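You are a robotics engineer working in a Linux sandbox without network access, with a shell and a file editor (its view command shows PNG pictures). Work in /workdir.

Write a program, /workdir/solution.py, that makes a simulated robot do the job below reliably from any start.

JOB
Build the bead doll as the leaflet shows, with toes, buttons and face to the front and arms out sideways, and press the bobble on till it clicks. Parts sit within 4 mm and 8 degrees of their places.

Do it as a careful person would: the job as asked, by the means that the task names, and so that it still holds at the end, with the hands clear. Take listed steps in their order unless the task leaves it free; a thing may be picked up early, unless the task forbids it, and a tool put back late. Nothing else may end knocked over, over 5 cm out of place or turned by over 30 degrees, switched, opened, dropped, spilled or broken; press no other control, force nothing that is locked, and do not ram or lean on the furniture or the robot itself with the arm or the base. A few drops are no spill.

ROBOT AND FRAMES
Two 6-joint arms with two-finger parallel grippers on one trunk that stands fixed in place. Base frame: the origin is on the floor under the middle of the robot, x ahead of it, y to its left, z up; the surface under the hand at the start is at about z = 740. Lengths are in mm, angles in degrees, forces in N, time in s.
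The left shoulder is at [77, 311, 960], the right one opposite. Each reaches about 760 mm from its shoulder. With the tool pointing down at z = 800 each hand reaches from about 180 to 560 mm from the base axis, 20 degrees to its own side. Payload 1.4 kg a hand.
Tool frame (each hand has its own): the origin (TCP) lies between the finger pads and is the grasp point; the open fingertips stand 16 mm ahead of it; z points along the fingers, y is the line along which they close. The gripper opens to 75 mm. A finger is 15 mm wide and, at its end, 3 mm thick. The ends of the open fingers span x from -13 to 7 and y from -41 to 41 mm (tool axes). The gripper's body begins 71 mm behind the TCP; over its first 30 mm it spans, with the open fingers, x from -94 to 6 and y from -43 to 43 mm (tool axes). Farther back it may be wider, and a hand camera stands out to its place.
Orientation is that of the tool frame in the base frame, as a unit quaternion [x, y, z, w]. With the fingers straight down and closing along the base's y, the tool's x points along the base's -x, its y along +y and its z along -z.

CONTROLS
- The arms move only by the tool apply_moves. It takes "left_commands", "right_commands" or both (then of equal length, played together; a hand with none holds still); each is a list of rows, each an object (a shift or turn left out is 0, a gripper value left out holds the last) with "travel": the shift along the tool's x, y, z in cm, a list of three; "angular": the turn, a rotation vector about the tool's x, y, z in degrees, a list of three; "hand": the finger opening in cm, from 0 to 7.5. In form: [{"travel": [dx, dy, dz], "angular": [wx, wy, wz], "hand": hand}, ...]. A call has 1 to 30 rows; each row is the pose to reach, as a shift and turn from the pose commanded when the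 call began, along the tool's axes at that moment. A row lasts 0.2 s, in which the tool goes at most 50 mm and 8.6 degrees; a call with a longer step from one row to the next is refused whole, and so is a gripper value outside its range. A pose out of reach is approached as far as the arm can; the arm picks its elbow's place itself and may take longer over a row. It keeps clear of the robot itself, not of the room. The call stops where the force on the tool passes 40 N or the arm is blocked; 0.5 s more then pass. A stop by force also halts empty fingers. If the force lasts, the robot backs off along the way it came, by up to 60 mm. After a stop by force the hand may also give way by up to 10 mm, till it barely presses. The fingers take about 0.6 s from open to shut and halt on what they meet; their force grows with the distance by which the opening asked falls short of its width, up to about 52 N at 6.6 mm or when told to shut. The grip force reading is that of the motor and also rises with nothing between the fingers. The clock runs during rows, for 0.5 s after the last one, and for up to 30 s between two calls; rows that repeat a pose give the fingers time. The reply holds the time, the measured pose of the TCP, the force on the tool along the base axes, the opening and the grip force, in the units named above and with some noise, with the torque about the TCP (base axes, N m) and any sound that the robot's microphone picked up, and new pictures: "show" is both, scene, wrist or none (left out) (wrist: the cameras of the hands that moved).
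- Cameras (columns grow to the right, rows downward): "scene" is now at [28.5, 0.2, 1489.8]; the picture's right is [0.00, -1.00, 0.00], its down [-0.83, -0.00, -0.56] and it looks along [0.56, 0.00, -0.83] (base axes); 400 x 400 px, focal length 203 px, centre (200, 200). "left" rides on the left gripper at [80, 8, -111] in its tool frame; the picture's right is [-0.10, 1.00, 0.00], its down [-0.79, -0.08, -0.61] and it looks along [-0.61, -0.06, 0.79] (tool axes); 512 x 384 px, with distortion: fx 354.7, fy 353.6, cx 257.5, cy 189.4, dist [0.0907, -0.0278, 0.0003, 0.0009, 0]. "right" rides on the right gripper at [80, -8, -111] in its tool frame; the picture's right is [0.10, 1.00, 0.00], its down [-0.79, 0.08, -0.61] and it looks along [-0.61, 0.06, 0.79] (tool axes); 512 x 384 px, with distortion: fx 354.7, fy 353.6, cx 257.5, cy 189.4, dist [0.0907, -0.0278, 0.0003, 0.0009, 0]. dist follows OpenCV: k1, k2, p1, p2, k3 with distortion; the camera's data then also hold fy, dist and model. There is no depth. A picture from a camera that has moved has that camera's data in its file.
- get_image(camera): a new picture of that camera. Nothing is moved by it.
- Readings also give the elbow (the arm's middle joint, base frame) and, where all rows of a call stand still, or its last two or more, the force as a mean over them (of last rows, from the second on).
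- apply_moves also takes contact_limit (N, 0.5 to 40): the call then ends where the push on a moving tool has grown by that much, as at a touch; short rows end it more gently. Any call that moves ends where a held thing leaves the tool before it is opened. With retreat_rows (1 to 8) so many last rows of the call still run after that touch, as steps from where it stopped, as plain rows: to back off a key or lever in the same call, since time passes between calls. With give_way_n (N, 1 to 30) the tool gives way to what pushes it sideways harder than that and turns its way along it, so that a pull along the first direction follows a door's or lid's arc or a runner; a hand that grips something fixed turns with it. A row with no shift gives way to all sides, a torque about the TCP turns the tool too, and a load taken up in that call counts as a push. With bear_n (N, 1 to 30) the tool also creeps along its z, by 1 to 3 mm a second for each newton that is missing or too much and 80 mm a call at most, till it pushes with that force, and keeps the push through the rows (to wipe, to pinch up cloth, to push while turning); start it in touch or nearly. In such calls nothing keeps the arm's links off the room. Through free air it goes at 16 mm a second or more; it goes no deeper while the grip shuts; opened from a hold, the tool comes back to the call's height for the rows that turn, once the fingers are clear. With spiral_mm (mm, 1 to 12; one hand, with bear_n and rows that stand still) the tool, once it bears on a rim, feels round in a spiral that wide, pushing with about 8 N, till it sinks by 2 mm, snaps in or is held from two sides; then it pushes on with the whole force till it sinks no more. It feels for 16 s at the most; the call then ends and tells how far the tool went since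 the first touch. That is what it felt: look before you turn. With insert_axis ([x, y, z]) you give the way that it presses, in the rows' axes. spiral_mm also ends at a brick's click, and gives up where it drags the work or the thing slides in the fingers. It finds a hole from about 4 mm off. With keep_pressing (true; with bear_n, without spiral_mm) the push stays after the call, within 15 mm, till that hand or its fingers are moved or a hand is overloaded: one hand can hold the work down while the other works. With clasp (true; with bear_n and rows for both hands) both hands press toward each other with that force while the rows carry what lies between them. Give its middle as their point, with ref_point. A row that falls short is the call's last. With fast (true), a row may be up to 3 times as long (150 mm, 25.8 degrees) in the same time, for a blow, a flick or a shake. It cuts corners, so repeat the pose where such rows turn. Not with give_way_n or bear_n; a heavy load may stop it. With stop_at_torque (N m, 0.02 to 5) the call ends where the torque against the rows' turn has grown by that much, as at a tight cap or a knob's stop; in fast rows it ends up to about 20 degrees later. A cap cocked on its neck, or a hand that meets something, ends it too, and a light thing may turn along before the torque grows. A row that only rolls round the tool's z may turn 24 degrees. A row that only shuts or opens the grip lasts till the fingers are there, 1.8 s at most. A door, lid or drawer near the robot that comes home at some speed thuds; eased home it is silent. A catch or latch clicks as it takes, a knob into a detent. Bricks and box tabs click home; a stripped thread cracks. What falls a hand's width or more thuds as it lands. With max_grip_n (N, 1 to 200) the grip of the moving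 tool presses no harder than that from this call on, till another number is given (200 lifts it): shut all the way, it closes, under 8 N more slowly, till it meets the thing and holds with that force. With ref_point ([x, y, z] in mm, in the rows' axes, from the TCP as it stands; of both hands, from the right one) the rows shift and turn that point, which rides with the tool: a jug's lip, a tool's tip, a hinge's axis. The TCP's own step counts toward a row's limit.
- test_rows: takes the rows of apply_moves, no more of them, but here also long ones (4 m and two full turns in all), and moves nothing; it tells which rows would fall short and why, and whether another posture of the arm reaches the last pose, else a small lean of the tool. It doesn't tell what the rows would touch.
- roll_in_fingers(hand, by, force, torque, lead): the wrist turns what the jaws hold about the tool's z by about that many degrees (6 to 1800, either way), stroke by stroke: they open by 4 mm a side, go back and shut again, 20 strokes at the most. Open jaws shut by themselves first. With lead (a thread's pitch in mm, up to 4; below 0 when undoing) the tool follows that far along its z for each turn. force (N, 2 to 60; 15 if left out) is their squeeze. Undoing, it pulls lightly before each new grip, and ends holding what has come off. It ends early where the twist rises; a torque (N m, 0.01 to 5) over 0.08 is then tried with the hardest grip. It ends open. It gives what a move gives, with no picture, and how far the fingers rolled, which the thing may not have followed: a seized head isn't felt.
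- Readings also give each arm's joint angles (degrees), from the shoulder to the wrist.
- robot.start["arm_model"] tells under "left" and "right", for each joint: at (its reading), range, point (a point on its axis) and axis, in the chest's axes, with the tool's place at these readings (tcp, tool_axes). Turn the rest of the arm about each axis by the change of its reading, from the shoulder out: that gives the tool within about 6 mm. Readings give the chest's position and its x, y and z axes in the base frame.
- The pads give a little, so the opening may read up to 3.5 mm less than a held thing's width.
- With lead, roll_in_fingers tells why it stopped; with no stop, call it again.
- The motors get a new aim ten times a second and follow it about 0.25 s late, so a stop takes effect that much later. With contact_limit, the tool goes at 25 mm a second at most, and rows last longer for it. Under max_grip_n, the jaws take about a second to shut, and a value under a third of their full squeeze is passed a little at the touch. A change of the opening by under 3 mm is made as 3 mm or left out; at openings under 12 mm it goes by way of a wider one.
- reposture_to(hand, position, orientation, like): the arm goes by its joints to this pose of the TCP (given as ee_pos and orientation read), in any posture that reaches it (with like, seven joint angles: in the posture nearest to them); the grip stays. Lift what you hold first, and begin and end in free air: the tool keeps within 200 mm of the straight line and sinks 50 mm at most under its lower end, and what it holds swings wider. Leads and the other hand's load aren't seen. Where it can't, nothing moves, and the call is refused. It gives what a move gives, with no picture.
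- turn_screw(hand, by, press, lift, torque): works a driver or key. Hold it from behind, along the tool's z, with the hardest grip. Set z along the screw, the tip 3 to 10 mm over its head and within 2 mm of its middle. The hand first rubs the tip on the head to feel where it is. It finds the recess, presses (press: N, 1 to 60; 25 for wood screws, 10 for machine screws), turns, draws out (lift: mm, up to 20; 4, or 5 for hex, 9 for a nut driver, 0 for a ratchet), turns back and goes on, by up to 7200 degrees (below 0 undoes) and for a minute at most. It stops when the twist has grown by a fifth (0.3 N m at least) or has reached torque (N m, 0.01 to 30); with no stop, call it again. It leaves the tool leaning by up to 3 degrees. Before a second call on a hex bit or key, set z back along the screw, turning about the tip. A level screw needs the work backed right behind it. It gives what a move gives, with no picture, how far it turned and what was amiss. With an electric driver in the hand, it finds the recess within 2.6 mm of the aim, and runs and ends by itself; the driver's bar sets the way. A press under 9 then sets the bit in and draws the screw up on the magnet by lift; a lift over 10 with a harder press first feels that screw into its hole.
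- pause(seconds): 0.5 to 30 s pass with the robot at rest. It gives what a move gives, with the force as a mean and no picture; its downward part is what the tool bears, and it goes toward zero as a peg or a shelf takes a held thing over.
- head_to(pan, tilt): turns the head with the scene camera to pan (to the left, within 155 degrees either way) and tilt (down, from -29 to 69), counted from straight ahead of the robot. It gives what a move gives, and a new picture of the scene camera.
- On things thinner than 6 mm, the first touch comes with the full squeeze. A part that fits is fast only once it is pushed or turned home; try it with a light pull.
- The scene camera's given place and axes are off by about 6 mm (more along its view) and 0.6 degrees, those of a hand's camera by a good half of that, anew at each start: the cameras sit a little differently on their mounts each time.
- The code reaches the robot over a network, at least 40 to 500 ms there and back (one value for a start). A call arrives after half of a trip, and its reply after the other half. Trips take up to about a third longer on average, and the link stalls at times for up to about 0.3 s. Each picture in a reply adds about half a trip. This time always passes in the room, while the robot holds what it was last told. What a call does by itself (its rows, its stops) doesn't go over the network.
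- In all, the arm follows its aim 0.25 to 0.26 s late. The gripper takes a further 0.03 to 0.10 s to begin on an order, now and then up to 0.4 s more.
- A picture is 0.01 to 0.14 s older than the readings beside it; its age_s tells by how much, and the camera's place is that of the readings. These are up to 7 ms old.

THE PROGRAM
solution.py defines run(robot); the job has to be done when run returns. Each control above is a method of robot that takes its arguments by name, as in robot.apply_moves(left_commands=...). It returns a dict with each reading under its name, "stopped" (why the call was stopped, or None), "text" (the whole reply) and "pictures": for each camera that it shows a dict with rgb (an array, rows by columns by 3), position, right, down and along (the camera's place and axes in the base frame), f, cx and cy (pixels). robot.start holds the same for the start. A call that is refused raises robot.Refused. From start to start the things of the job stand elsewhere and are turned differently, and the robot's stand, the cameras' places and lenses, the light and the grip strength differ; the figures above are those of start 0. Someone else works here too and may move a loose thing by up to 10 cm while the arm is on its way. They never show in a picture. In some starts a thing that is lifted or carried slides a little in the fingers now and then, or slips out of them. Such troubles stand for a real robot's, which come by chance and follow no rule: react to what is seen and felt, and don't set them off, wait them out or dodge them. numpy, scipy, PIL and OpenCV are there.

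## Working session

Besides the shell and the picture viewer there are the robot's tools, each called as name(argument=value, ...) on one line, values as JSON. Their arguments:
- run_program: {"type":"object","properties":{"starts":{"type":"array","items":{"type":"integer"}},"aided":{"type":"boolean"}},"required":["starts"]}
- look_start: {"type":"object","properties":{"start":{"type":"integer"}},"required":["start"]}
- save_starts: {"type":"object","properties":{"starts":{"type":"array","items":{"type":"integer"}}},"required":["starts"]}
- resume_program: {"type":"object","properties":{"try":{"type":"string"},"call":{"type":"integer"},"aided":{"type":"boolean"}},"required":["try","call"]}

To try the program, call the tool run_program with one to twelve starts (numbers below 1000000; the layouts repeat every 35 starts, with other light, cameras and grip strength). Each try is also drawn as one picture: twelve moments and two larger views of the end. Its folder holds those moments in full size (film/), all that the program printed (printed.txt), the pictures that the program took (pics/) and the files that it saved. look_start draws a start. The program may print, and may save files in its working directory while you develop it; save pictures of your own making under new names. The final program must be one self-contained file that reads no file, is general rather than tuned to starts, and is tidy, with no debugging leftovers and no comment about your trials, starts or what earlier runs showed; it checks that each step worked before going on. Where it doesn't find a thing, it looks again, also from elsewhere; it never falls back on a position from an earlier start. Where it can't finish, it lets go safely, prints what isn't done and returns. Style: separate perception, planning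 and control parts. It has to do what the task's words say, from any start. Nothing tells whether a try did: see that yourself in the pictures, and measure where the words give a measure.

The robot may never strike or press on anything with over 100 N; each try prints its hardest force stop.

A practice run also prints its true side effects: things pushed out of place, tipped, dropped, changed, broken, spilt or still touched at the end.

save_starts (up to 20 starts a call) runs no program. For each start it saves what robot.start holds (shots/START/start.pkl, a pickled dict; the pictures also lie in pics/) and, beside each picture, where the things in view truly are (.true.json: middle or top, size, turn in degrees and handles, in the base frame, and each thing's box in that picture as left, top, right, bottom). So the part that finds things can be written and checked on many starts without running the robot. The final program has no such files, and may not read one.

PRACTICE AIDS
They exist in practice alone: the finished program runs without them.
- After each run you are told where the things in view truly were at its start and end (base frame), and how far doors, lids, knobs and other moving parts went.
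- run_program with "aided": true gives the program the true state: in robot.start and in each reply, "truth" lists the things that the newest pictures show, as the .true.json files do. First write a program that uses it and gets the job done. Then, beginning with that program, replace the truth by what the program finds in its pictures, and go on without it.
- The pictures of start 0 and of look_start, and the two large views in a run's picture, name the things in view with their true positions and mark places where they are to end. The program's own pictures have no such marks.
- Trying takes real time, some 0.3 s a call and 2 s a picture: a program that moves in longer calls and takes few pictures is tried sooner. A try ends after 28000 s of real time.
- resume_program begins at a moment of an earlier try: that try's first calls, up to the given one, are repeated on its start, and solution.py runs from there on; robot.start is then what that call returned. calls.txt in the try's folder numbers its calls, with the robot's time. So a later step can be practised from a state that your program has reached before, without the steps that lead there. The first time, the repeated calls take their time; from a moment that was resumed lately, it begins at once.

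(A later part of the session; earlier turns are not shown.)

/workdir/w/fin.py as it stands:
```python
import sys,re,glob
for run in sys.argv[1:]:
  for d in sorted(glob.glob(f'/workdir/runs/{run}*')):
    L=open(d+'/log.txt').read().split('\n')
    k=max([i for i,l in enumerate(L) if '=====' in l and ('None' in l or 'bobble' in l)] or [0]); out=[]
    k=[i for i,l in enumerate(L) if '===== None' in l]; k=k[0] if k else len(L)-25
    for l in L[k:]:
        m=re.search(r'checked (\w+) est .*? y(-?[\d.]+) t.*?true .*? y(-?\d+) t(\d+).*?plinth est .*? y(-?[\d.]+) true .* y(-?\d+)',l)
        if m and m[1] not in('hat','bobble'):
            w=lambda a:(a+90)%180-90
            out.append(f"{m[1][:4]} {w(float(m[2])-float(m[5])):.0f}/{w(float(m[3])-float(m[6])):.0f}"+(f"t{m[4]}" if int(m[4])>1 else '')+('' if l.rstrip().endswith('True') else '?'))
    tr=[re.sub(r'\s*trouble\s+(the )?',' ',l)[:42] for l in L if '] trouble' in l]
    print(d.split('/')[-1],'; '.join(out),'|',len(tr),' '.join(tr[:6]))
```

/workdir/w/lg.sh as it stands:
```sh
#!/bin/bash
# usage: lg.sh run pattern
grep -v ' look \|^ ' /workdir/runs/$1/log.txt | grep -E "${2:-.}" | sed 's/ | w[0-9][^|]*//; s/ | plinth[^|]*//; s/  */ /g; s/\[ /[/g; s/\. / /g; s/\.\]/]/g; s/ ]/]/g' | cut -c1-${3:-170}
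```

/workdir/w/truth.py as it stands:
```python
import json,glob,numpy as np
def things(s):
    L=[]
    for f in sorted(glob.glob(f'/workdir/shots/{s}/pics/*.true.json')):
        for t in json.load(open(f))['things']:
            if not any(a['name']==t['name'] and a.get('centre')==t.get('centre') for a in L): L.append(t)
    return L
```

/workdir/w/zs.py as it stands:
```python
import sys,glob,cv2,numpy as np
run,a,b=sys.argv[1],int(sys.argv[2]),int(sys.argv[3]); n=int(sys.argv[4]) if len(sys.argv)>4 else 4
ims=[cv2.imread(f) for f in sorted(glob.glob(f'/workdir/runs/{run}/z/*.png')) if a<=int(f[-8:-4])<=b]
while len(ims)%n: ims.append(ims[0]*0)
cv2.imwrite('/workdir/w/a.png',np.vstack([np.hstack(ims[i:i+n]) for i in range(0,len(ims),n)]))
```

run_program(starts=[139,119,121,123,126,127,128,130,107,115,117,112], aided=true)

```text
start 139: the program ran to its end; ended at 2293 s after 1201 calls; force stops 0; side effects: none; picture: runs/035_start139/film.png
truly, at the start (base frame, mm): doll plinth middle [477.0, 71.0, 783.0], turned -90.0 degrees; doll shoe middle [450.0, 246.0, 747.0], turned -50.0 degrees; striped doll stocking middle [407.0, -11.0, 758.0], turned -176.0 degrees; doll shoe middle [308.0, -18.0, 747.0], turned -101.0 degrees; doll skirt middle [366.0, 228.0, 827.0], turned 31.0 degrees; doll flounce middle [549.0, -41.0, 747.0], turned -99.0 degrees; doll sash middle [687.0, 313.0, 744.0], turned 158.0 degrees; doll bodice middle [438.0, -147.0, 758.0], turned -18.0 degrees; doll arm middle [648.0, 46.0, 780.0], turned -109.0 degrees; doll arm middle [671.0, 110.0, 780.0], turned 71.0 degrees; doll ruff middle [628.0, 188.0, 744.0], turned 34.0 degrees; doll head middle [344.0, 39.0, 756.0], turned 50.0 degrees; doll wig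 middle [558.0, 226.0, 757.0], turned -4.0 degrees; doll hat middle [311.0, -129.0, 748.0], turned -64.0 degrees; hat bobble middle [451.0, -74.0, 749.0], turned -27.0 degrees; pink kit box right lid wing middle [624.0, 497.0, 741.0], turned to 0.0 degrees (shut 90.0, open 0.0)
truly, at the end (base frame, mm): doll plinth middle [477.0, 71.0, 783.0], turned -90.0 degrees; doll shoe middle [467.0, 56.0, 763.0], turned -91.0 degrees; striped doll stocking middle [477.0, 86.0, 789.0], turned 155.0 degrees; doll shoe middle [468.0, 86.0, 763.0], turned -90.0 degrees; striped doll stocking middle [478.0, 56.0, 789.0], turned -55.0 degrees; doll skirt middle [477.0, 71.0, 894.0], turned 90.0 degrees; doll flounce middle [477.0, 70.0, 854.0], turned -118.0 degrees; doll sash middle [478.0, 70.0, 866.0], turned 126.0 degrees; doll bodice middle [477.0, 70.0, 888.0], turned -93.0 degrees; doll arm middle [476.0, 37.0, 879.0], turned -87.0 degrees; doll arm middle [479.0, 104.0, 879.0], turned 86.0 degrees; doll ruff middle [478.0, 70.0, 910.0], turned 29.0 degrees; doll head middle [477.0, 71.0, 931.0], turned -89.0 degrees; doll wig middle [478.0, 71.0, 937.0], turned -90.0 degrees; doll hat middle [477.0, 71.0, 962.0], turned -5.0 degrees; hat bobble middle [477.0, 71.0, 981.0], turned -20.0 degrees
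truly, parts that move: pink kit box right lid wing turns from 90 (shut) to 0 (open) degrees: 0 at the start, 0 to 0 on the way, 0 at the end; pink kit box lid flap turns from 90 (shut) to 0 (open) degrees: 0 at the start, 0 to 0 on the way, 0 at the end; pink kit box lid turns from 90 (shut) to 0 (open) degrees: 0 at the start, 0 to 0 on the way, 0 at the end; pink kit box right back ear turns from 90 (shut) to 0 (open) degrees: 0 at the start, 0 to 0 on the way, 0 at the end; pink kit box left lid wing turns from 90 (shut) to 0 (open) degrees: 0 at the start, 0 to 0 on the way, 0 at the end; pink kit box back wall turns from 90 (shut) to 0 (open) degrees: -0 at the start, -0 to -0 on the way, -0 at the end
undone []

start 119: the program ran to its end; ended at 658 s after 303 calls; force stops 0; side effects: none; picture: runs/035_start119/film.png
truly, at the start (base frame, mm): doll plinth middle [501.0, 29.0, 783.0], turned -102.0 degrees; doll shoe middle [453.0, 255.0, 747.0], turned 109.0 degrees; striped doll stocking middle [441.0, -115.0, 758.0], turned -107.0 degrees; doll shoe middle [311.0, -5.0, 747.0], turned -124.0 degrees; striped doll stocking middle [756.0, 208.0, 758.0], turned 148.0 degrees; doll skirt middle [644.0, 131.0, 827.0], turned -52.0 degrees; doll flounce middle [301.0, -95.0, 747.0], turned 39.0 degrees; doll sash middle [323.0, 128.0, 744.0], turned -20.0 degrees; doll bodice middle [412.0, 117.0, 758.0], turned 80.0 degrees; doll arm middle [609.0, -109.0, 780.0], turned -117.0 degrees; doll ruff middle [541.0, 250.0, 744.0], turned -143.0 degrees; doll head middle [475.0, 188.0, 756.0], turned 89.0 degrees; doll wig middle [611.0, 291.0, 757.0], turned 174.0 degrees; doll hat middle [530.0, -194.0, 748.0], turned -114.0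 degrees; hat bobble middle [342.0, -171.0, 749.0], turned -78.0 degrees; arm rest middle [624.0, -79.0, 773.0], turned -117.0 degrees
truly, at the end (base frame, mm): doll plinth middle [501.0, 29.0, 783.0], turned -102.0 degrees; striped doll stocking middle [760.0, 207.0, 758.0], turned 152.0 degrees; doll skirt middle [644.0, 131.0, 827.0], turned -52.0 degrees; doll flounce middle [301.0, -95.0, 747.0], turned 39.0 degrees; doll sash middle [323.0, 128.0, 744.0], turned -20.0 degrees; doll bodice middle [412.0, 117.0, 758.0], turned 80.0 degrees; doll ruff middle [541.0, 250.0, 744.0], turned -143.0 degrees; doll head middle [475.0, 188.0, 756.0], turned 89.0 degrees; doll wig middle [611.0, 291.0, 757.0], turned 174.0 degrees; doll hat middle [530.0, -194.0, 748.0], turned -114.0 degrees
truly, parts that move: pink kit box right lid wing turns from 90 (shut) to 0 (open) degrees: 0 at the start, 0 to 0 on the way, 0 at the end; pink kit box lid flap turns from 90 (shut) to 0 (open) degrees: 0 at the start, 0 to 0 on the way, 0 at the end; pink kit box left lid wing turns from 90 (shut) to 0 (open) degrees: 0 at the start, 0 to 0 on the way, 0 at the end; pink kit box lid turns from 90 (shut) to 0 (open) degrees: 0 at the start, 0 to 0 on the way, 0 at the end
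Giving up: no way was found to move the stocking.
undone ['stocking', 'skirt', 'flounce', 'sash', 'bodice', 'arm', 'ruff', 'head', 'wig', 'hat', 'bobble']

start 121: the program ran to its end; ended at 2194 s after 1084 calls; force stops 0; side effects: none; picture: runs/035_start121/film.png
truly, at the start (base frame, mm): doll plinth middle [413.0, 126.0, 783.0], turned -54.0 degrees; doll shoe middle [431.0, 17.0, 747.0], turned -99.0 degrees; striped doll stocking middle [305.0, 195.0, 758.0], turned 84.0 degrees; doll shoe middle [428.0, -147.0, 747.0], turned -145.0 degrees; striped doll stocking middle [298.0, 275.0, 758.0], turned -148.0 degrees; doll skirt middle [412.0, 297.0, 827.0], turned 62.0 degrees; doll flounce middle [356.0, -98.0, 747.0], turned 0.0 degrees; doll sash middle [237.0, 121.0, 744.0], turned 107.0 degrees; doll bodice middle [487.0, -94.0, 758.0], turned 81.0 degrees; doll arm middle [566.0, 119.0, 780.0], turned -53.0 degrees; doll arm middle [526.0, 172.0, 780.0], turned 127.0 degrees; doll head middle [301.0, 119.0, 756.0], turned -54.0 degrees; doll wig middle [384.0, 420.0, 757.0], turned 162.0 degrees; doll hat middle [565.0, -3.0, 748.0], turned -45.0 degrees; hat bobble middle [297.0, -52.0, 749.0], turned 83.0 degrees; arm rest middle [546.0, 145.0, 773.0], turned -53.0 degrees
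truly, at the end (base frame, mm): doll plinth middle [413.0, 126.0, 783.0], turned -54.0 degrees; doll skirt middle [413.0, 126.0, 894.0], turned 125.0 degrees; doll flounce middle [414.0, 126.0, 854.0], turned -34.0 degrees; doll sash middle [413.0, 125.0, 866.0], turned 41.0 degrees; doll bodice middle [413.0, 126.0, 888.0], turned -54.0 degrees; doll arm middle [394.0, 153.0, 879.0], turned 124.0 degrees; doll ruff middle [413.0, 126.0, 910.0], turned 116.0 degrees; doll head middle [413.0, 126.0, 931.0], turned -53.0 degrees; doll wig middle [413.0, 126.0, 937.0], turned -54.0 degrees; doll hat middle [412.0, 126.0, 962.0], turned -78.0 degrees; hat bobble middle [413.0, 126.0, 981.0], turned 129.0 degrees; pink kit box right lid wing middle [190.0, 493.0, 741.0], turned to 0.0 degrees (shut 90.0, open 0.0); pink kit box lid flap middle [314.0, 475.0, 741.0], turned to 0.0 degrees (shut 90.0, open 0.0); pink kit box lid middle [261.0, 548.0, 741.0], turned to 0.0 degrees (shut 90.0, open 0.0); pink kit box back wall middle [205.0, 625.0, 741.0], turned to -0.0 degrees (shut 90.0, open 0.0); pink kit box left lid wing middle [335.0, 599.0, 741.0], turned to 0.0 degrees (shut 90.0, open 0.0)
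truly, parts that move: pink kit box right lid wing turns from 90 (shut) to 0 (open) degrees: 0 at the start, 0 to 0 on the way, 0 at the end; pink kit box lid flap turns from 90 (shut) to 0 (open) degrees: 0 at the start, 0 to 0 on the way, 0 at the end; pink kit box lid turns from 90 (shut) to 0 (open) degrees: 0 at the start, 0 to 0 on the way, 0 at the end; pink kit box right back ear turns from 90 (shut) to 0 (open) degrees: 0 at the start, 0 to 0 on the way, 0 at the end; pink kit box left lid wing turns from 90 (shut) to 0 (open) degrees: 0 at the start, 0 to 0 on the way, 0 at the end; pink kit box back wall turns from 90 (shut) to 0 (open) degrees: -0 at the start, -0 to -0 on the way, -0 at the end
undone []

start 123: the program ran to its end; ended at 2427 s after 1096 calls; force stops 0; side effects: none; picture: runs/035_start123/film.png
truly, at the start (base frame, mm): doll plinth middle [441.0, 108.0, 783.0], turned -60.0 degrees; doll shoe middle [429.0, -55.0, 747.0], turned -41.0 degrees; striped doll stocking middle [387.0, -132.0, 758.0], turned 44.0 degrees; doll shoe middle [302.0, 124.0, 747.0], turned 50.0 degrees; striped doll stocking middle [380.0, 240.0, 758.0], turned -42.0 degrees; doll skirt middle [465.0, 265.0, 827.0], turned -38.0 degrees; doll flounce middle [287.0, 193.0, 747.0], turned 171.0 degrees; doll sash middle [229.0, 102.0, 744.0], turned -76.0 degrees; doll bodice middle [500.0, -56.0, 758.0], turned 103.0 degrees; doll arm middle [589.0, 113.0, 780.0], turned -72.0 degrees; doll arm middle [569.0, 177.0, 780.0], turned 108.0 degrees; doll ruff middle [475.0, 384.0, 744.0], turned 73.0 degrees; doll head middle [353.0, -57.0, 756.0], turned 97.0 degrees; doll wig middle [315.0, 369.0, 757.0], turned 98.0 degrees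; doll hat middle [615.0, 14.0, 748.0], turned -24.0 degrees; hat bobble middle [531.0, -127.0, 749.0], turned -100.0 degrees
truly, at the end (base frame, mm): doll plinth middle [441.0, 108.0, 783.0], turned -60.0 degrees; doll skirt middle [441.0, 108.0, 894.0], turned -61.0 degrees; doll flounce middle [440.0, 108.0, 854.0], turned 162.0 degrees; doll sash middle [440.0, 108.0, 866.0], turned -157.0 degrees; doll bodice middle [440.0, 108.0, 888.0], turned -62.0 degrees; doll arm middle [424.0, 137.0, 879.0], turned 119.0 degrees; doll ruff middle [441.0, 107.0, 910.0], turned 4.0 degrees; doll head middle [441.0, 107.0, 931.0], turned -59.0 degrees; doll wig middle [441.0, 108.0, 937.0], turned -60.0 degrees; doll hat middle [440.0, 107.0, 962.0], turned 27.0 degrees; hat bobble middle [441.0, 108.0, 981.0], turned -136.0 degrees; pink kit box right lid wing middle [239.0, 493.0, 741.0], turned to 0.0 degrees (shut 90.0, open 0.0); pink kit box lid middle [310.0, 548.0, 741.0], turned to 0.0 degrees (shut 90.0, open 0.0); pink kit box right back ear middle [173.0, 567.0, 741.0], turned to 0.0 degrees (shut 90.0, open 0.0); pink kit box lid flap middle [363.0, 475.0, 741.0], turned to 0.0 degrees (shut 90.0, open 0.0); pink kit box back wall middle [254.0, 625.0, 741.0], turned to -0.0 degrees (shut 90.0, open 0.0)
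truly, parts that move: pink kit box lid flap turns from 90 (shut) to 0 (open) degrees: 0 at the start, 0 to 0 on the way, 0 at the end; pink kit box lid turns from 90 (shut) to 0 (open) degrees: 0 at the start, 0 to 0 on the way, 0 at the end; pink kit box right lid wing turns from 90 (shut) to 0 (open) degrees: 0 at the start, 0 to 0 on the way, 0 at the end; pink kit box right back ear turns from 90 (shut) to 0 (open) degrees: 0 at the start, 0 to 0 on the way, 0 at the end; pink kit box back wall turns from 90 (shut) to 0 (open) degrees: -0 at the start, -0 to -0 on the way, -0 at the end; pink kit box left lid wing turns from 90 (shut) to 0 (open) degrees: 0 at the start, 0 to 0 on the way, 0 at the end
undone []

start 126: the program ran to its end; ended at 2142 s after 1080 calls; force stops 0; side effects: none; picture: runs/035_start126/film.png
truly, at the start (base frame, mm): doll plinth middle [444.0, 81.0, 783.0], turned -62.0 degrees; doll shoe middle [303.0, 296.0, 747.0], turned -150.0 degrees; striped doll stocking middle [332.0, 32.0, 758.0], turned -10.0 degrees; doll shoe middle [353.0, -129.0, 747.0], turned -128.0 degrees; striped doll stocking middle [308.0, 96.0, 758.0], turned -53.0 degrees; doll skirt middle [476.0, 343.0, 827.0], turned 169.0 degrees; doll flounce middle [465.0, -152.0, 747.0], turned -84.0 degrees; doll sash middle [324.0, 203.0, 744.0], turned -64.0 degrees; doll bodice middle [401.0, -58.0, 758.0], turned 49.0 degrees; doll arm middle [537.0, 185.0, 780.0], turned -19.0 degrees; doll arm middle [473.0, 207.0, 780.0], turned 161.0 degrees; doll ruff middle [264.0, 36.0, 744.0], turned -95.0 degrees; doll head middle [317.0, -53.0, 756.0], turned 170.0 degrees; doll wig middle [223.0, 110.0, 757.0], turned 83.0 degrees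; doll hat middle [574.0, -106.0, 748.0], turned 169.0 degrees; hat bobble middle [575.0, 2.0, 749.0], turned 59.0 degrees
truly, at the end (base frame, mm): doll plinth middle [444.0, 81.0, 783.0], turned -62.0 degrees; doll skirt middle [444.0, 81.0, 894.0], turned 117.0 degrees; doll flounce middle [444.0, 82.0, 854.0], turned -43.0 degrees; doll sash middle [444.0, 81.0, 866.0], turned -99.0 degrees; doll bodice middle [443.0, 82.0, 888.0], turned -62.0 degrees; doll arm middle [428.0, 111.0, 879.0], turned 118.0 degrees; doll ruff middle [444.0, 82.0, 910.0], turned 1.0 degrees; doll head middle [444.0, 81.0, 931.0], turned -61.0 degrees; doll wig middle [444.0, 81.0, 937.0], turned -63.0 degrees; doll hat middle [443.0, 81.0, 962.0], turned -143.0 degrees; hat bobble middle [444.0, 81.0, 981.0], turned 77.0 degrees; pink kit box right lid wing middle [240.0, 443.0, 741.0], turned to 0.0 degrees (shut 90.0, open 0.0); pink kit box right back ear middle [173.0, 517.0, 741.0], turned to 0.0 degrees (shut 90.0, open 0.0); pink kit box lid middle [311.0, 498.0, 741.0], turned to 0.0 degrees (shut 90.0, open 0.0); pink kit box back wall middle [255.0, 575.0, 741.0], turned to -0.0 degrees (shut 90.0, open 0.0); pink kit box lid flap middle [364.0, 425.0, 741.0], turned to 0.0 degrees (shut 90.0, open 0.0)
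truly, parts that move: pink kit box right lid wing turns from 90 (shut) to 0 (open) degrees: 0 at the start, 0 to 0 on the way, 0 at the end; pink kit box right back ear turns from 90 (shut) to 0 (open) degrees: 0 at the start, 0 to 0 on the way, 0 at the end; pink kit box lid turns from 90 (shut) to 0 (open) degrees: 0 at the start, 0 to 0 on the way, 0 at the end; pink kit box lid flap turns from 90 (shut) to 0 (open) degrees: 0 at the start, 0 to 0 on the way, 0 at the end; pink kit box right side turns from 90 (shut) to 0 (open) degrees: -0 at the start, -0 to -0 on the way, -0 at the end; pink kit box back wall turns from 90 (shut) to 0 (open) degrees: -0 at the start, -0 to -0 on the way, -0 at the end; pink kit box left lid wing turns from 90 (shut) to 0 (open) degrees: 0 at the start, 0 to 0 on the way, 0 at the end
undone []

start 127: the program ran to its end; ended at 1981 s after 1060 calls; force stops 0; side effects: none; picture: runs/035_start127/film.png
truly, at the start (base frame, mm): doll plinth middle [455.0, 59.0, 783.0], turned -72.0 degrees; doll shoe middle [365.0, -159.0, 747.0], turned -140.0 degrees; striped doll stocking middle [444.0, 198.0, 758.0], turned 2.0 degrees; doll shoe middle [468.0, -55.0, 747.0], turned -168.0 degrees; striped doll stocking middle [266.0, 152.0, 758.0], turned -50.0 degrees; doll skirt middle [457.0, 333.0, 827.0], turned -179.0 degrees; doll flounce middle [567.0, 9.0, 747.0], turned -54.0 degrees; doll sash middle [323.0, 57.0, 744.0], turned -82.0 degrees; doll bodice middle [438.0, -227.0, 758.0], turned -137.0 degrees; doll arm middle [588.0, 125.0, 780.0], turned -54.0 degrees; doll arm middle [548.0, 179.0, 780.0], turned 126.0 degrees; doll ruff middle [338.0, 230.0, 744.0], turned 96.0 degrees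; doll head middle [371.0, -78.0, 756.0], turned 178.0 degrees; doll wig middle [310.0, 328.0, 757.0], turned 51.0 degrees; doll hat middle [604.0, -64.0, 748.0], turned -50.0 degrees; hat bobble middle [474.0, -127.0, 749.0], turned -4.0 degrees
truly, at the end (base frame, mm): doll plinth middle [455.0, 59.0, 783.0], turned -72.0 degrees; doll skirt middle [454.0, 59.0, 894.0], turned 108.0 degrees; doll flounce middle [454.0, 60.0, 854.0], turned -46.0 degrees; doll sash middle [455.0, 59.0, 866.0], turned -109.0 degrees; doll bodice middle [455.0, 59.0, 888.0], turned -72.0 degrees; doll arm middle [444.0, 91.0, 879.0], turned 108.0 degrees; doll ruff middle [455.0, 60.0, 910.0], turned 83.0 degrees; doll head middle [454.0, 59.0, 931.0], turned -74.0 degrees; doll wig middle [455.0, 60.0, 937.0], turned -73.0 degrees; doll hat middle [455.0, 60.0, 962.0], turned -14.0 degrees; hat bobble middle [454.0, 59.0, 981.0], turned 55.0 degrees; pink kit box right lid wing middle [240.0, 443.0, 741.0], turned to 0.0 degrees (shut 90.0, open 0.0); pink kit box right back ear middle [173.0, 517.0, 741.0], turned to 0.0 degrees (shut 90.0, open 0.0); pink kit box lid middle [311.0, 498.0, 741.0], turned to 0.0 degrees (shut 90.0, open 0.0); pink kit box back wall middle [255.0, 575.0, 741.0], turned to -0.0 degrees (shut 90.0, open 0.0); pink kit box lid flap middle [364.0, 425.0, 741.0], turned to 0.0 degrees (shut 90.0, open 0.0)
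truly, parts that move: pink kit box right lid wing turns from 90 (shut) to 0 (open) degrees: 0 at the start, 0 to 0 on the way, 0 at the end; pink kit box lid flap turns from 90 (shut) to 0 (open) degrees: 0 at the start, 0 to 0 on the way, 0 at the end; pink kit box right back ear turns from 90 (shut) to 0 (open) degrees: 0 at the start, 0 to 0 on the way, 0 at the end; pink kit box lid turns from 90 (shut) to 0 (open) degrees: 0 at the start, 0 to 0 on the way, 0 at the end; pink kit box right side turns from 90 (shut) to 0 (open) degrees: -0 at the start, -0 to -0 on the way, -0 at the end; pink kit box left lid wing turns from 90 (shut) to 0 (open) degrees: 0 at the start, 0 to 0 on the way, 0 at the end; pink kit box back wall turns from 90 (shut) to 0 (open) degrees: -0 at the start, -0 to -0 on the way, -0 at the end
undone []

start 128: the program ran to its end; ended at 2170 s after 1075 calls; force stops 0; side effects: none; picture: runs/035_start128/film.png
truly, at the start (base frame, mm): doll plinth middle [430.0, -6.0, 783.0], turned 165.0 degrees; doll shoe middle [503.0, 79.0, 747.0], turned -175.0 degrees; striped doll stocking middle [290.0, -190.0, 758.0], turned 171.0 degrees; doll shoe middle [491.0, 221.0, 747.0], turned -127.0 degrees; striped doll stocking middle [401.0, 144.0, 758.0], turned 2.0 degrees; doll skirt middle [374.0, 288.0, 827.0], turned -86.0 degrees; doll flounce middle [549.0, -112.0, 747.0], turned -99.0 degrees; doll sash middle [372.0, 92.0, 744.0], turned 42.0 degrees; doll bodice middle [303.0, -100.0, 758.0], turned -84.0 degrees; doll arm middle [626.0, 19.0, 780.0], turned -98.0 degrees; doll arm middle [635.0, 85.0, 780.0], turned 82.0 degrees; doll ruff middle [634.0, 232.0, 744.0], turned 118.0 degrees; doll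 head middle [316.0, 58.0, 756.0], turned 93.0 degrees; doll wig middle [553.0, 171.0, 757.0], turned 30.0 degrees; doll hat middle [471.0, -176.0, 748.0], turned -99.0 degrees; hat bobble middle [371.0, -144.0, 749.0], turned 15.0 degrees
truly, at the end (base frame, mm): doll plinth middle [430.0, -6.0, 783.0], turned 165.0 degrees; doll skirt middle [431.0, -6.0, 894.0], turned 164.0 degrees; doll flounce middle [430.0, -7.0, 854.0], turned -103.0 degrees; doll sash middle [430.0, -7.0, 866.0], turned 56.0 degrees; doll bodice middle [431.0, -6.0, 888.0], turned -16.0 degrees; doll arm middle [399.0, 3.0, 879.0], turned 162.0 degrees; doll ruff middle [431.0, -7.0, 910.0], turned 80.0 degrees; doll head middle [430.0, -6.0, 931.0], turned -15.0 degrees; doll wig middle [430.0, -6.0, 937.0], turned -14.0 degrees; doll hat middle [430.0, -7.0, 962.0], turned -55.0 degrees; hat bobble middle [431.0, -6.0, 981.0], turned 51.0 degrees
truly, parts that move: pink kit box right lid wing turns from 90 (shut) to 0 (open) degrees: 0 at the start, 0 to 0 on the way, 0 at the end; pink kit box lid flap turns from 90 (shut) to 0 (open) degrees: 0 at the start, 0 to 0 on the way, 0 at the end; pink kit box lid turns from 90 (shut) to 0 (open) degrees: 0 at the start, 0 to 0 on the way, 0 at the end; pink kit box left lid wing turns from 90 (shut) to 0 (open) degrees: 0 at the start, 0 to 0 on the way, 0 at the end; pink kit box right back ear turns from 90 (shut) to 0 (open) degrees: 0 at the start, 0 to 0 on the way, 0 at the end
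undone []

start 130: the program ran to its end; ended at 2512 s after 1292 calls; force stops 0; side effects: none; picture: runs/035_start130/film.png
truly, at the start (base frame, mm): doll plinth middle [536.0, 96.0, 783.0], turned -60.0 degrees; doll shoe middle [716.0, 272.0, 747.0], turned 34.0 degrees; striped doll stocking middle [367.0, 80.0, 758.0], turned 128.0 degrees; doll shoe middle [420.0, -67.0, 747.0], turned -38.0 degrees; striped doll stocking middle [612.0, 320.0, 758.0], turned -88.0 degrees; doll skirt middle [635.0, 194.0, 827.0], turned -117.0 degrees; doll flounce middle [461.0, 201.0, 747.0], turned 23.0 degrees; doll sash middle [426.0, 140.0, 744.0], turned 140.0 degrees; doll bodice middle [511.0, -149.0, 758.0], turned 144.0 degrees; doll arm middle [688.0, 18.0, 780.0], turned -104.0 degrees; doll arm middle [705.0, 83.0, 780.0], turned 75.0 degrees; doll ruff middle [454.0, 309.0, 744.0], turned -67.0 degrees; doll head middle [452.0, -1.0, 756.0], turned -97.0 degrees; doll wig middle [562.0, 245.0, 757.0], turned 34.0 degrees; doll hat middle [567.0, -65.0, 748.0], turned 67.0 degrees; hat bobble middle [325.0, -122.0, 749.0], turned -119.0 degrees
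truly, at the end (base frame, mm): doll plinth middle [536.0, 96.0, 783.0], turned -60.0 degrees; doll shoe middle [520.0, 104.0, 763.0], turned -59.0 degrees; striped doll stocking middle [529.0, 109.0, 789.0], turned 69.0 degrees; doll shoe middle [535.0, 78.0, 763.0], turned -61.0 degrees; doll skirt middle [536.0, 96.0, 894.0], turned -62.0 degrees; doll flounce middle [536.0, 96.0, 854.0], turned 67.0 degrees; doll sash middle [536.0, 97.0, 866.0], turned -151.0 degrees; doll bodice middle [536.0, 96.0, 888.0], turned -64.0 degrees; doll arm middle [551.0, 66.0, 879.0], turned -62.0 degrees; doll arm middle [521.0, 127.0, 879.0], turned 114.0 degrees; doll ruff middle [537.0, 96.0, 910.0], turned -148.0 degrees; doll head middle [536.0, 96.0, 931.0], turned -61.0 degrees; doll wig middle [536.0, 96.0, 937.0], turned -61.0 degrees; doll hat middle [536.0, 97.0, 962.0], turned 40.0 degrees; hat bobble middle [536.0, 96.0, 981.0], turned -71.0 degrees
truly, parts that move: pink kit box right lid wing turns from 90 (shut) to 0 (open) degrees: 0 at the start, 0 to 0 on the way, 0 at the end; pink kit box lid flap turns from 90 (shut) to 0 (open) degrees: 0 at the start, 0 to 0 on the way, 0 at the end; pink kit box lid turns from 90 (shut) to 0 (open) degrees: 0 at the start, 0 to 0 on the way, 0 at the end; pink kit box left lid wing turns from 90 (shut) to 0 (open) degrees: 0 at the start, 0 to 0 on the way, 0 at the end
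undone []

start 107: the program ran to its end; ended at 1875 s after 989 calls; force stops 0; side effects: none; picture: runs/035_start107/film.png
truly, at the start (base frame, mm): doll plinth middle [393.0, 132.0, 783.0], turned -52.0 degrees; doll shoe middle [260.0, 210.0, 747.0], turned 96.0 degrees; striped doll stocking middle [404.0, 18.0, 758.0], turned -176.0 degrees; doll shoe middle [315.0, 8.0, 747.0], turned -67.0 degrees; striped doll stocking middle [285.0, -63.0, 758.0], turned 108.0 degrees; doll skirt middle [349.0, 289.0, 827.0], turned 76.0 degrees; doll flounce middle [516.0, 67.0, 747.0], turned -88.0 degrees; doll sash middle [411.0, 394.0, 744.0], turned 23.0 degrees; doll bodice middle [323.0, -121.0, 758.0], turned -153.0 degrees; doll arm middle [591.0, 154.0, 780.0], turned -20.0 degrees; doll arm middle [528.0, 177.0, 780.0], turned 160.0 degrees; doll ruff middle [336.0, 383.0, 744.0], turned -133.0 degrees; doll head middle [238.0, 98.0, 756.0], turned 25.0 degrees; doll wig middle [185.0, 253.0, 757.0], turned 79.0 degrees; doll hat middle [451.0, -134.0, 748.0], turned -143.0 degrees; hat bobble middle [388.0, -47.0, 749.0], turned 148.0 degrees
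truly, at the end (base frame, mm): doll plinth middle [393.0, 132.0, 783.0], turned -52.0 degrees; doll shoe middle [376.0, 138.0, 763.0], turned -52.0 degrees; striped doll stocking middle [384.0, 144.0, 789.0], turned -129.0 degrees; doll shoe middle [395.0, 114.0, 763.0], turned -52.0 degrees; striped doll stocking middle [402.0, 121.0, 789.0], turned 169.0 degrees; doll skirt middle [393.0, 132.0, 894.0], turned 128.0 degrees; doll flounce middle [393.0, 132.0, 854.0], turned -173.0 degrees; doll sash middle [393.0, 132.0, 866.0], turned -108.0 degrees; doll bodice middle [394.0, 132.0, 888.0], turned -52.0 degrees; doll arm middle [414.0, 105.0, 879.0], turned -51.0 degrees; doll arm middle [373.0, 158.0, 879.0], turned 129.0 degrees; doll ruff middle [394.0, 132.0, 910.0], turned 106.0 degrees; doll head middle [393.0, 131.0, 931.0], turned -52.0 degrees; doll wig middle [394.0, 132.0, 937.0], turned -51.0 degrees; doll hat middle [394.0, 132.0, 962.0], turned -82.0 degrees; hat bobble middle [393.0, 132.0, 981.0], turned 127.0 degrees
truly, parts that move: pink kit box lid flap turns from 90 (shut) to 0 (open) degrees: 0 at the start, 0 to 0 on the way, 0 at the end; pink kit box right lid wing turns from 90 (shut) to 0 (open) degrees: 0 at the start, 0 to 0 on the way, 0 at the end; pink kit box lid turns from 90 (shut) to 0 (open) degrees: 0 at the start, 0 to 0 on the way, 0 at the end
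undone []

start 115: the program ran to its end; ended at 1995 s after 1021 calls; force stops 0; side effects: none; picture: runs/035_start115/film.png
truly, at the start (base frame, mm): doll plinth middle [463.0, 26.0, 783.0], turned -54.0 degrees; doll shoe middle [370.0, -127.0, 747.0], turned 120.0 degrees; striped doll stocking middle [444.0, -239.0, 758.0], turned 98.0 degrees; doll shoe middle [266.0, -80.0, 747.0], turned -19.0 degrees; striped doll stocking middle [399.0, -187.0, 758.0], turned 91.0 degrees; doll skirt middle [394.0, 266.0, 827.0], turned -2.0 degrees; doll flounce middle [325.0, 103.0, 747.0], turned -117.0 degrees; doll sash middle [209.0, -3.0, 744.0], turned -29.0 degrees; doll bodice middle [471.0, -173.0, 758.0], turned -144.0 degrees; doll arm middle [578.0, 50.0, 780.0], turned -72.0 degrees; doll arm middle [557.0, 114.0, 780.0], turned 108.0 degrees; doll ruff middle [243.0, 101.0, 744.0], turned 54.0 degrees; doll head middle [307.0, 3.0, 756.0], turned -37.0 degrees; doll wig middle [237.0, 174.0, 757.0], turned 88.0 degrees; doll hat middle [602.0, -77.0, 748.0], turned -71.0 degrees; hat bobble middle [559.0, -198.0, 749.0], turned -45.0 degrees
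truly, at the end (base frame, mm): doll plinth middle [464.0, 26.0, 783.0], turned -54.0 degrees; doll skirt middle [464.0, 26.0, 894.0], turned -53.0 degrees; doll flounce middle [463.0, 26.0, 854.0], turned -158.0 degrees; doll arm middle [444.0, 52.0, 879.0], turned 125.0 degrees; doll ruff middle [464.0, 25.0, 910.0], turned 149.0 degrees; doll head middle [464.0, 26.0, 931.0], turned -52.0 degrees; doll wig middle [465.0, 26.0, 937.0], turned -55.0 degrees; doll hat middle [464.0, 26.0, 962.0], turned -32.0 degrees; hat bobble middle [464.0, 26.0, 981.0], turned 6.0 degrees; pink kit box back wall middle [254.0, 525.0, 741.0], turned to -0.0 degrees (shut 90.0, open 0.0); pink kit box right lid wing middle [239.0, 393.0, 741.0], turned to 0.0 degrees (shut 90.0, open 0.0); pink kit box lid middle [310.0, 448.0, 741.0], turned to 0.0 degrees (shut 90.0, open 0.0); pink kit box middle [196.0, 606.0, 741.0], turned -144.0 degrees; pink kit box left lid wing middle [385.0, 499.0, 741.0], turned to 0.0 degrees (shut 90.0, open 0.0); pink kit box lid flap middle [364.0, 375.0, 741.0], turned to 0.0 degrees (shut 90.0, open 0.0); pink kit box left back ear middle [335.0, 584.0, 741.0], turned to 0.0 degrees (shut 90.0, open 0.0)
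truly, parts that move: pink kit box right lid wing turns from 90 (shut) to 0 (open) degrees: 0 at the start, 0 to 0 on the way, 0 at the end; pink kit box lid turns from 90 (shut) to 0 (open) degrees: 0 at the start, 0 to 0 on the way, 0 at the end; pink kit box lid flap turns from 90 (shut) to 0 (open) degrees: 0 at the start, 0 to 0 on the way, 0 at the end; pink kit box left lid wing turns from 90 (shut) to 0 (open) degrees: 0 at the start, 0 to 0 on the way, 0 at the end; pink kit box back wall turns from 90 (shut) to 0 (open) degrees: -0 at the start, -0 to -0 on the way, -0 at the end; pink kit box right back ear turns from 90 (shut) to 0 (open) degrees: 0 at the start, 0 to 0 on the way, 0 at the end; pink kit box left back ear turns from 90 (shut) to 0 (open) degrees: 0 at the start, 0 to 0 on the way, 0 at the end
undone []

start 117: the program ran to its end; ended at 2078 s after 1081 calls; force stops 0; side effects: none; picture: runs/035_start117/film.png
truly, at the start (base frame, mm): doll plinth middle [411.0, 115.0, 783.0], turned -68.0 degrees; doll shoe middle [375.0, -39.0, 747.0], turned -82.0 degrees; striped doll stocking middle [299.0, -71.0, 758.0], turned 106.0 degrees; doll shoe middle [388.0, -178.0, 747.0], turned -94.0 degrees; striped doll stocking middle [360.0, -109.0, 758.0], turned 126.0 degrees; doll skirt middle [265.0, 157.0, 827.0], turned 135.0 degrees; doll flounce middle [526.0, 60.0, 747.0], turned -64.0 degrees; doll sash middle [272.0, 68.0, 744.0], turned -12.0 degrees; doll bodice middle [419.0, -112.0, 758.0], turned 79.0 degrees; doll arm middle [579.0, 163.0, 780.0], turned -24.0 degrees; doll arm middle [518.0, 190.0, 780.0], turned 156.0 degrees; doll ruff middle [230.0, 254.0, 744.0], turned 53.0 degrees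; doll head middle [445.0, -23.0, 756.0], turned 4.0 degrees; doll wig middle [295.0, 340.0, 757.0], turned -101.0 degrees; doll hat middle [545.0, -21.0, 748.0], turned -65.0 degrees; hat bobble middle [472.0, -107.0, 749.0], turned -8.0 degrees
truly, at the end (base frame, mm): doll plinth middle [411.0, 115.0, 783.0], turned -68.0 degrees; doll skirt middle [411.0, 115.0, 894.0], turned 111.0 degrees; doll flounce middle [411.0, 115.0, 854.0], turned -95.0 degrees; doll sash middle [411.0, 116.0, 866.0], turned -61.0 degrees; doll bodice middle [411.0, 116.0, 888.0], turned -69.0 degrees; doll arm middle [423.0, 84.0, 879.0], turned -69.0 degrees; doll arm middle [399.0, 147.0, 879.0], turned 112.0 degrees; doll ruff middle [411.0, 115.0, 910.0], turned -4.0 degrees; doll head middle [411.0, 115.0, 931.0], turned -69.0 degrees; doll wig middle [412.0, 116.0, 937.0], turned -69.0 degrees; doll hat middle [410.0, 115.0, 962.0], turned -94.0 degrees; hat bobble middle [411.0, 115.0, 981.0], turned 23.0 degrees; pink kit box right lid wing middle [190.0, 493.0, 741.0], turned to 0.0 degrees (shut 90.0, open 0.0); pink kit box lid flap middle [314.0, 475.0, 741.0], turned to 0.0 degrees (shut 90.0, open 0.0); pink kit box lid middle [261.0, 548.0, 741.0], turned to 0.0 degrees (shut 90.0, open 0.0); pink kit box back wall middle [205.0, 625.0, 741.0], turned to -0.0 degrees (shut 90.0, open 0.0)
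truly, parts that move: pink kit box lid flap turns from 90 (shut) to 0 (open) degrees: 0 at the start, 0 to 0 on the way, 0 at the end; pink kit box right lid wing turns from 90 (shut) to 0 (open) degrees: 0 at the start, 0 to 0 on the way, 0 at the end; pink kit box lid turns from 90 (shut) to 0 (open) degrees: 0 at the start, 0 to 0 on the way, 0 at the end; pink kit box left lid wing turns from 90 (shut) to 0 (open) degrees: 0 at the start, 0 to 0 on the way, 0 at the end; pink kit box back wall turns from 90 (shut) to 0 (open) degrees: -0 at the start, -0 to -0 on the way, -0 at the end
undone []

start 112: the program ran to its end; ended at 2035 s after 1088 calls; force stops 0; side effects: none; picture: runs/035_start112/film.png
truly, at the start (base frame, mm): doll plinth middle [463.0, 126.0, 783.0], turned -54.0 degrees; doll shoe middle [307.0, -22.0, 747.0], turned 64.0 degrees; striped doll stocking middle [353.0, -112.0, 758.0], turned -52.0 degrees; doll shoe middle [398.0, -56.0, 747.0], turned 49.0 degrees; striped doll stocking middle [349.0, 263.0, 758.0], turned -64.0 degrees; doll skirt middle [454.0, 255.0, 827.0], turned -13.0 degrees; doll flounce middle [510.0, -26.0, 747.0], turned -48.0 degrees; doll sash middle [332.0, 135.0, 744.0], turned -102.0 degrees; doll bodice middle [426.0, 12.0, 758.0], turned 5.0 degrees; doll arm middle [501.0, -11.0, 753.0], turned -67.0 degrees; doll arm middle [559.0, 219.0, 780.0], turned 119.0 degrees; doll ruff middle [193.0, 178.0, 744.0], turned -71.0 degrees; doll head middle [425.0, 344.0, 756.0], turned -68.0 degrees; doll wig middle [334.0, 67.0, 757.0], turned -15.0 degrees; doll hat middle [613.0, 19.0, 748.0], turned -26.0 degrees; hat bobble middle [501.0, -114.0, 749.0], turned 97.0 degrees
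truly, at the end (base frame, mm): doll plinth middle [463.0, 126.0, 783.0], turned -54.0 degrees; doll skirt middle [463.0, 125.0, 894.0], turned -54.0 degrees; doll flounce middle [463.0, 125.0, 854.0], turned -27.0 degrees; doll sash middle [464.0, 125.0, 866.0], turned -146.0 degrees; doll bodice middle [464.0, 125.0, 888.0], turned -55.0 degrees; doll arm middle [445.0, 153.0, 879.0], turned 125.0 degrees; doll ruff middle [463.0, 125.0, 910.0], turned 5.0 degrees; doll head middle [463.0, 125.0, 931.0], turned -53.0 degrees; doll wig middle [464.0, 125.0, 937.0], turned -54.0 degrees; doll hat middle [463.0, 126.0, 962.0], turned -57.0 degrees; hat bobble middle [463.0, 125.0, 981.0], turned 113.0 degrees; pink kit box right lid wing middle [240.0, 493.0, 741.0], turned to 0.0 degrees (shut 90.0, open 0.0); pink kit box right back ear middle [173.0, 567.0, 741.0], turned to 0.0 degrees (shut 90.0, open 0.0); pink kit box lid middle [311.0, 548.0, 741.0], turned to 0.0 degrees (shut 90.0, open 0.0); pink kit box lid flap middle [364.0, 475.0, 741.0], turned to 0.0 degrees (shut 90.0, open 0.0); pink kit box back wall middle [255.0, 625.0, 741.0], turned to -0.0 degrees (shut 90.0, open 0.0)
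truly, parts that move: pink kit box lid flap turns from 90 (shut) to 0 (open) degrees: 0 at the start, 0 to 0 on the way, 0 at the end; pink kit box right lid wing turns from 90 (shut) to 0 (open) degrees: 0 at the start, 0 to 0 on the way, 0 at the end; pink kit box lid turns from 90 (shut) to 0 (open) degrees: 0 at the start, 0 to 0 on the way, 0 at the end; pink kit box right back ear turns from 90 (shut) to 0 (open) degrees: 0 at the start, 0 to 0 on the way, 0 at the end; pink kit box back wall turns from 90 (shut) to 0 (open) degrees: -0 at the start, -0 to -0 on the way, -0 at the end; pink kit box left lid wing turns from 90 (shut) to 0 (open) degrees: 0 at the start, 0 to 0 on the way, 0 at the end; pink kit box right side turns from 90 (shut) to 0 (open) degrees: -0 at the start, -0 to -0 on the way, -0 at the end
undone []
```

```bash
cd /workdir/w; python fin.py 035 | cut -c1-260; bash lg.sh 035_start119 "plan|trouble|closed|=====|before" 190 | sed -n '8,34p'
```

```text
035_start107 shoe -0/0; bodi -0/0; shoe 0/0; wig 0/1; head -0/0; arm 1/1t5; arm -0/1t5 | 0 
035_start112 bodi -1/-1; shoe 1/0; shoe 2/2; wig -0/0; head 1/1; arm 3/2t5; arm 1/-1t5 | 2 [467] left arm was stopped: stopped in row [478] sash is not as it was
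035_start115 bodi 3/2; shoe 0/0; shoe 0/-1; wig -2/-1; head 2/2; arm -1/-1t5; arm 1/2t5 | 0 
035_start117 bodi -1/-1; shoe 0/0; shoe 1/1; wig -1/-1; head -1/-1; arm 1/0t5; arm -1/-1t5 | 1 [39] shoe is not as it was
035_start119  | 13 [258] fingers did not close round the stoc [258] a pose is out of the left arm's reac [297] fingers did not close round the stoc [297] a pose is out of the left arm's reac [302] no way was found to move the stockin [302] no way was found to 
035_start121 bodi 0/0; shoe -0/-1; shoe 2/1; wig 0/0; head 2/1; arm -1/-2t5; arm -1/-1t5 | 0 
035_start123 bodi -1/-2; shoe 2/1; shoe -1/-1; wig -0/0; head 0/1; arm -2/-3t5; arm 0/-1t5 | 1 [157] stocking is not as it was
035_start126 bodi 0/0; shoe 1/1; shoe -0/0; wig -1/-1; head 0/1; arm 1/0t5; arm -1/0t5 | 1 [633] no way was found to move the arm
035_start127 shoe -1/-1; bodi 1/0; shoe 2/2; wig -1/-1; head -1/-2; arm 1/0t5; arm -4/-5t5 | 0 
035_start128 shoe -1/-1; shoe 0/0; bodi -1/-1; wig 1/1; head -1/0; arm -2/-3t5; arm -1/0t5 | 1 [580] fingers did not close round the arm
035_start130 bodi -4/-4; shoe -1/-1; shoe 2/1; wig 0/-1; head -0/-1; arm -2/-2t5; arm -5/-6t5 | 1 [638] fingers did not close round the arm
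035_start139 bodi -2/-3; shoe 0/-1; shoe 1/0; wig -0/0; head 1/1; arm 3/3t5; arm -4/-4t5 | 1 [606] fingers did not close round the arm
[106] before closing shoe est [318.7 -6.9 740.2] y-124.1 t0.0 | true [318.9 -10.3 740] y-124 t0
[108] closed shoe est [317.5 -6.7 740.5] y-124.8 t1.0 | true [317.9 -9.3 740] y-124 t1
[108] plan shoe est [317.5 -6.7 740.5] y-124.8 t1.0 | true [317.9 -9.3 740] y-124 t1| left w39.8 h-124p30>h-101p30 cost 2.3 drop 0.0 to [498.1 17.3 756]
[112] plan shoe est [314.9 -6 775.1] y-125.7 t1.6 | true [315 -9.2 775] y-123 t1| left w39.8 h-124p31>h-100p30 cost 2.5 drop 0.0 to [498.1 17.3 756]
[145] ===== stocking cpu 45 wall 469 pics 40 mem 262
[145] plan stocking est [441.6 -111.8 740.1] y0.0 t0.0 | true [441 -115 740] y-107 t0 | right w18 h70p30>h48p30 cost 1.3 drop 0.0 to [498 17.2 771]
[161] before closing stocking est [441.5 -111.9 740.1] y0.0 t0.1 | true [441 -115 740] y-107 t0
[163] closed stocking est [442.5 -112.1 740.1] y0.2 t0.7 | true [442 -115 740] y-107 t1
[163] plan stocking est [442.5 -112.1 740.1] y0.2 t0.7 | true [442 -115 740] y-107 t1| right w18 h70p30>h48p29 cost 0.8 drop 0.0 to [498 17.2 771]
[167] plan stocking est [441.5 -111.3 774.6] y0.2 t1.8 | true [441 -114 774] y-107 t2| right w18 h69p31>h47p29 cost 0.8 drop 0.0 to [498 17.2 771]
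[217] plan stocking est [757 209.9 740] y-0.0 t0.0 | true [756 208 740] y148 t0 | left w18 h-0p58>h-62p58 cost 5.9 drop 0.0 to [504.5 46.4 771]
[256] before closing stocking est [757.6 210 739.9] y0.0 t0.1 | true [756 208 740] y148 t0
[258] trouble the fingers did not close round the stocking
[258] trouble a pose is out of the left arm's reach
[263] plan stocking est [759.7 213.2 740.2] y0.5 t0.3 | true [758 211 740] y145 t0 | left w18 h-9p58>h-62p58 cost 15.3 drop 0.0 to [504.5 46.3 771]
[295] before closing stocking est [761.6 212.5 739.7] y-1.6 t0.2 | true [758 211 740] y145 t0
[297] trouble the fingers did not close round the stocking
[297] trouble a pose is out of the left arm's reach
[302] plan stocking est [761.2 208.9 740] y-1.2 t0.4 | true [760 207 740] y152 t0 None
[302] trouble no way was found to move the stocking
[302] plan stocking est [761.2 208.9 740] y-1.2 t0.4 | true [760 207 740] y152 t0 None
[302] trouble no way was found to move the stocking
[302] plan stocking est [761.2 208.9 740] y-1.2 t0.4 | true [760 207 740] y152 t0 None
[302] trouble no way was found to move the stocking
[302] plan stocking est [761.2 208.9 740] y-1.2 t0.4 | true [760 207 740] y152 t0 None
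[302] trouble no way was found to move the stocking
[302] plan stocking est [761.2 208.9 740] y-1.2 t0.4 | true [760 207 740] y152 t0 None
```

```bash
cd /workdir/w; sed -n '216,302p' ../runs/035_start119/moves.txt | awk '{ $2=""; print }' | cut -c1-130 | sed -n '20,48p'; python zs.py 035_start119 218 302 4; python - <<'E'
from truth import things
import numpy as np
for n in range(35):
    L=[t for t in things(n) if 'centre' in t and ('doll' in t['name'] or 'bobble' in t['name'])]
    d=[(round(min(np.hypot(t['centre'][0]-77,t['centre'][1]-s*311) for s in(-1,1))),t['name'].split()[-1]) for t in L]
    print(n,sorted(d)[::-1][:2],end='; ')
E
```

```text
235  left 3 {} [752.5, 206.7, 762.7] [-1.2, 0.7, 0.2] 35.7 0.1 None {"left joints allow a turn about the tool's z of": [130.0, -11
236  left 5 {} [755.5, 206.2, 766.8] [1.3, -0.1, -1.6] 35.7 0.0 None {"left joints allow a turn about the tool's z of": [130.0, -1
237  left 4 {} [747.3, 206.9, 759.5] [0.7, 0.3, 0.2] 35.7 0.1 None {"left joints allow a turn about the tool's z of": [10.0, -110.
238  left 7 {} [741.0, 208.1, 746.4] [-2.1, 0.4, 3.0] 35.7 0.0 None {"left joints allow a turn about the tool's z of": [130.0, -11
239  left 12 {} [741.6, 209.1, 747.7] [-2.8, -0.8, 0.1] 35.7 0.1 None {"left joints allow a turn about the tool's z of": [130.0, -
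240  left 11 {} [749.5, 207.3, 753.6] [-1.8, -0.4, -0.4] 35.7 0.0 None {"left joints allow a turn about the tool's z of": [60.0, -
241  left 8 {} [751.7, 206.1, 768.2] [-2.3, 0.6, 1.7] 35.7 0.1 None {"left joints allow a turn about the tool's z of": [20.0, -110
242  left 4 {} [747.1, 208.2, 757.7] [0.7, -0.1, 0.5] 35.7 0.1 None {"left joints allow a turn about the tool's z of": [130.0, -11
243  left 7 {} [746.0, 208.6, 753.6] [1.0, 0.7, -0.5] 35.7 0.1 None {"left joints allow a turn about the tool's z of": [130.0, -11
244  left 1 {'show': 'wrist'} [746.8, 208.7, 755.2] [1.9, -0.2, 0.2] 35.7 0.1 None {'left_mean force': [1.17, -0.29, -0.25], 'righ
245  left 8 {} [745.9, 207.3, 754.0] [-1.0, 0.5, 0.4] 35.7 0.1 None {"left joints allow a turn about the tool's z of": [10.0, -110
246  left 8 {} [739.9, 208.3, 741.3] [-2.4, -0.1, 1.1] 35.7 0.0 None {"left joints allow a turn about the tool's z of": [60.0, -11
247  left 13 {} [741.4, 207.9, 745.5] [-1.5, 0.7, 4.9] 35.7 0.2 None {"left joints allow a turn about the tool's z of": [130.0, -1
248  left 12 {} [741.3, 207.5, 745.0] [-2.9, 0.1, 2.6] 35.7 0.1 None {"left joints allow a turn about the tool's z of": [60.0, -11
249  left 12 {} [745.1, 207.1, 753.4] [1.4, -0.6, 2.9] 35.7 0.0 None {"left joints allow a turn about the tool's z of": [130.0, -1
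250  left 9 {} [745.5, 207.7, 754.2] [2.2, -0.3, 1.1] 35.7 0.1 None {"left joints allow a turn about the tool's z of": [130.0, -11
251  left 8 {} [752.7, 204.9, 763.4] [2.1, 0.4, 0.9] 35.7 0.0 None {"left joints allow a turn about the tool's z of": [130.0, -110
252  left 5 {} [749.5, 207.1, 757.7] [0.2, 0.8, -0.4] 35.7 0.0 None {"left joints allow a turn about the tool's z of": [130.0, -11
253  left 7 {} [751.0, 207.0, 759.7] [2.7, -0.7, -0.9] 35.7 0.1 None {"left joints allow a turn about the tool's z of": [130.0, -1
254  left 6 {} [746.5, 206.8, 754.9] [2.2, -1.1, -0.5] 35.7 0.2 None {"left joints allow a turn about the tool's z of": [20.0, -11
255  left 8 {} [743.8, 207.5, 750.4] [-0.3, 0.8, -0.6] 35.7 0.1 None {"left joints allow a turn about the tool's z of": [60.0, -11
256  left 10 {} [747.4, 207.1, 759.0] [0.3, -0.9, 1.9] 35.7 0.2 None {"left joints allow a turn about the tool's z of": [130.0, -1
257  left 3 {'max_grip_n': 30.0} [744.5, 207.5, 751.8] [0.4, -0.3, -0.4] 0.0 38.6 None {'left_mean force': [-0.46, 0.14, 0.03], 'r
258  left 3 {} [741.5, 208.3, 745.6] [-1.1, -0.1, 0.2] 36.0 0.1 None {'left_mean force': [-0.3, 0.32, -0.04], 'right_mean force': 
259  left 7 {} [685.6, 239.5, 799.9] [-0.2, -0.3, 0.0] 36.0 0.2 None {"left joints allow a turn about the tool's z of": [100.0, -1
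260  left 3 {} [687.5, 239.4, 802.4] [-1.5, -0.6, -0.5] 75.0 0.0 None {'left_mean force': [-1.69, -0.26, -0.87], 'right_mean force
261  left 1 {'show': 'wrist'} [687.6, 239.4, 802.6] [-1.3, -0.2, -1.3] 75.0 0.1 None {'left_mean force': [-2.02, 0.23, -0.7], 'rig
262  left 5 {} [685.7, 218.4, 815.6] [2.9, -1.0, 0.9] 75.0 0.0 None {"left joints allow a turn about the tool's z of": [110.0, -12
263  left 1 {'show': 'wrist'} [685.8, 218.8, 815.7] [1.5, 0.5, -0.7] 75.0 0.0 None {'left_mean force': [1.64, 0.04, 0.06], 'right_
0 [(607, 'arm'), (547, 'arm')]; 1 [(654, 'arm'), (518, 'arm')]; 2 [(537, 'arm'), (502, 'flounce')]; 3 [(614, 'arm'), (613, 'skirt')]; 4 [(619, 'flounce'), (574, 'hat')]; 5 [(645, 'arm'), (585, 'arm')]; 6 [(579, 'arm'), (555, 'flounce')]; 7 [(610, 'hat'), (519, 'arm')]; 8 [(645, 'hat'), (616, 'arm')]; 9 [(550, 'arm'), (544, 'stocking')]; 10 [(575, 'hat'), (565, 'arm')]; 11 [(645, 'arm'), (635, 'arm')]; 12 [(551, 'hat'), (523, 'arm')]; 13 [(584, 'shoe'), (523, 'stocking')]; 14 [(620, 'arm'), (595, 'skirt')]; 15 [(522, 'hat'), (519, 'flounce')]; 16 [(602, 'leaflet'), (577, 'hat')]; 17 [(642, 'shoe'), (617, 'arm')]; 18 [(615, 'hat'), (549, 'arm')]; 19 [(538, 'flounce'), (521, 'arm')]; 20 [(597, 'arm'), (569, 'hat')]; 21 [(586, 'bobble'), (538, 'hat')]; 22 [(582, 'hat'), (576, 'flounce')]; 23 [(622, 'arm'), (602, 'arm')]; 24 [(561, 'arm'), (528, 'hat')]; 25 [(678, 'arm'), (668, 'arm')]; 26 [(642, 'hat'), (576, 'flounce')]; 27 [(630, 'hat'), (573, 'arm')]; 28 [(627, 'arm'), (602, 'head')]; 29 [(688, 'arm'), (627, 'arm')]; 30 [(637, 'arm'), (591, 'arm')]; 31 [(576, 'flounce'), (571, 'arm')]; 32 [(546, 'arm'), (543, 'flounce')]; 33 [(555, 'leaflet'), (527, 'hat')]; 34 [(629, 'arm'), (610, 'sash')]; 
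```

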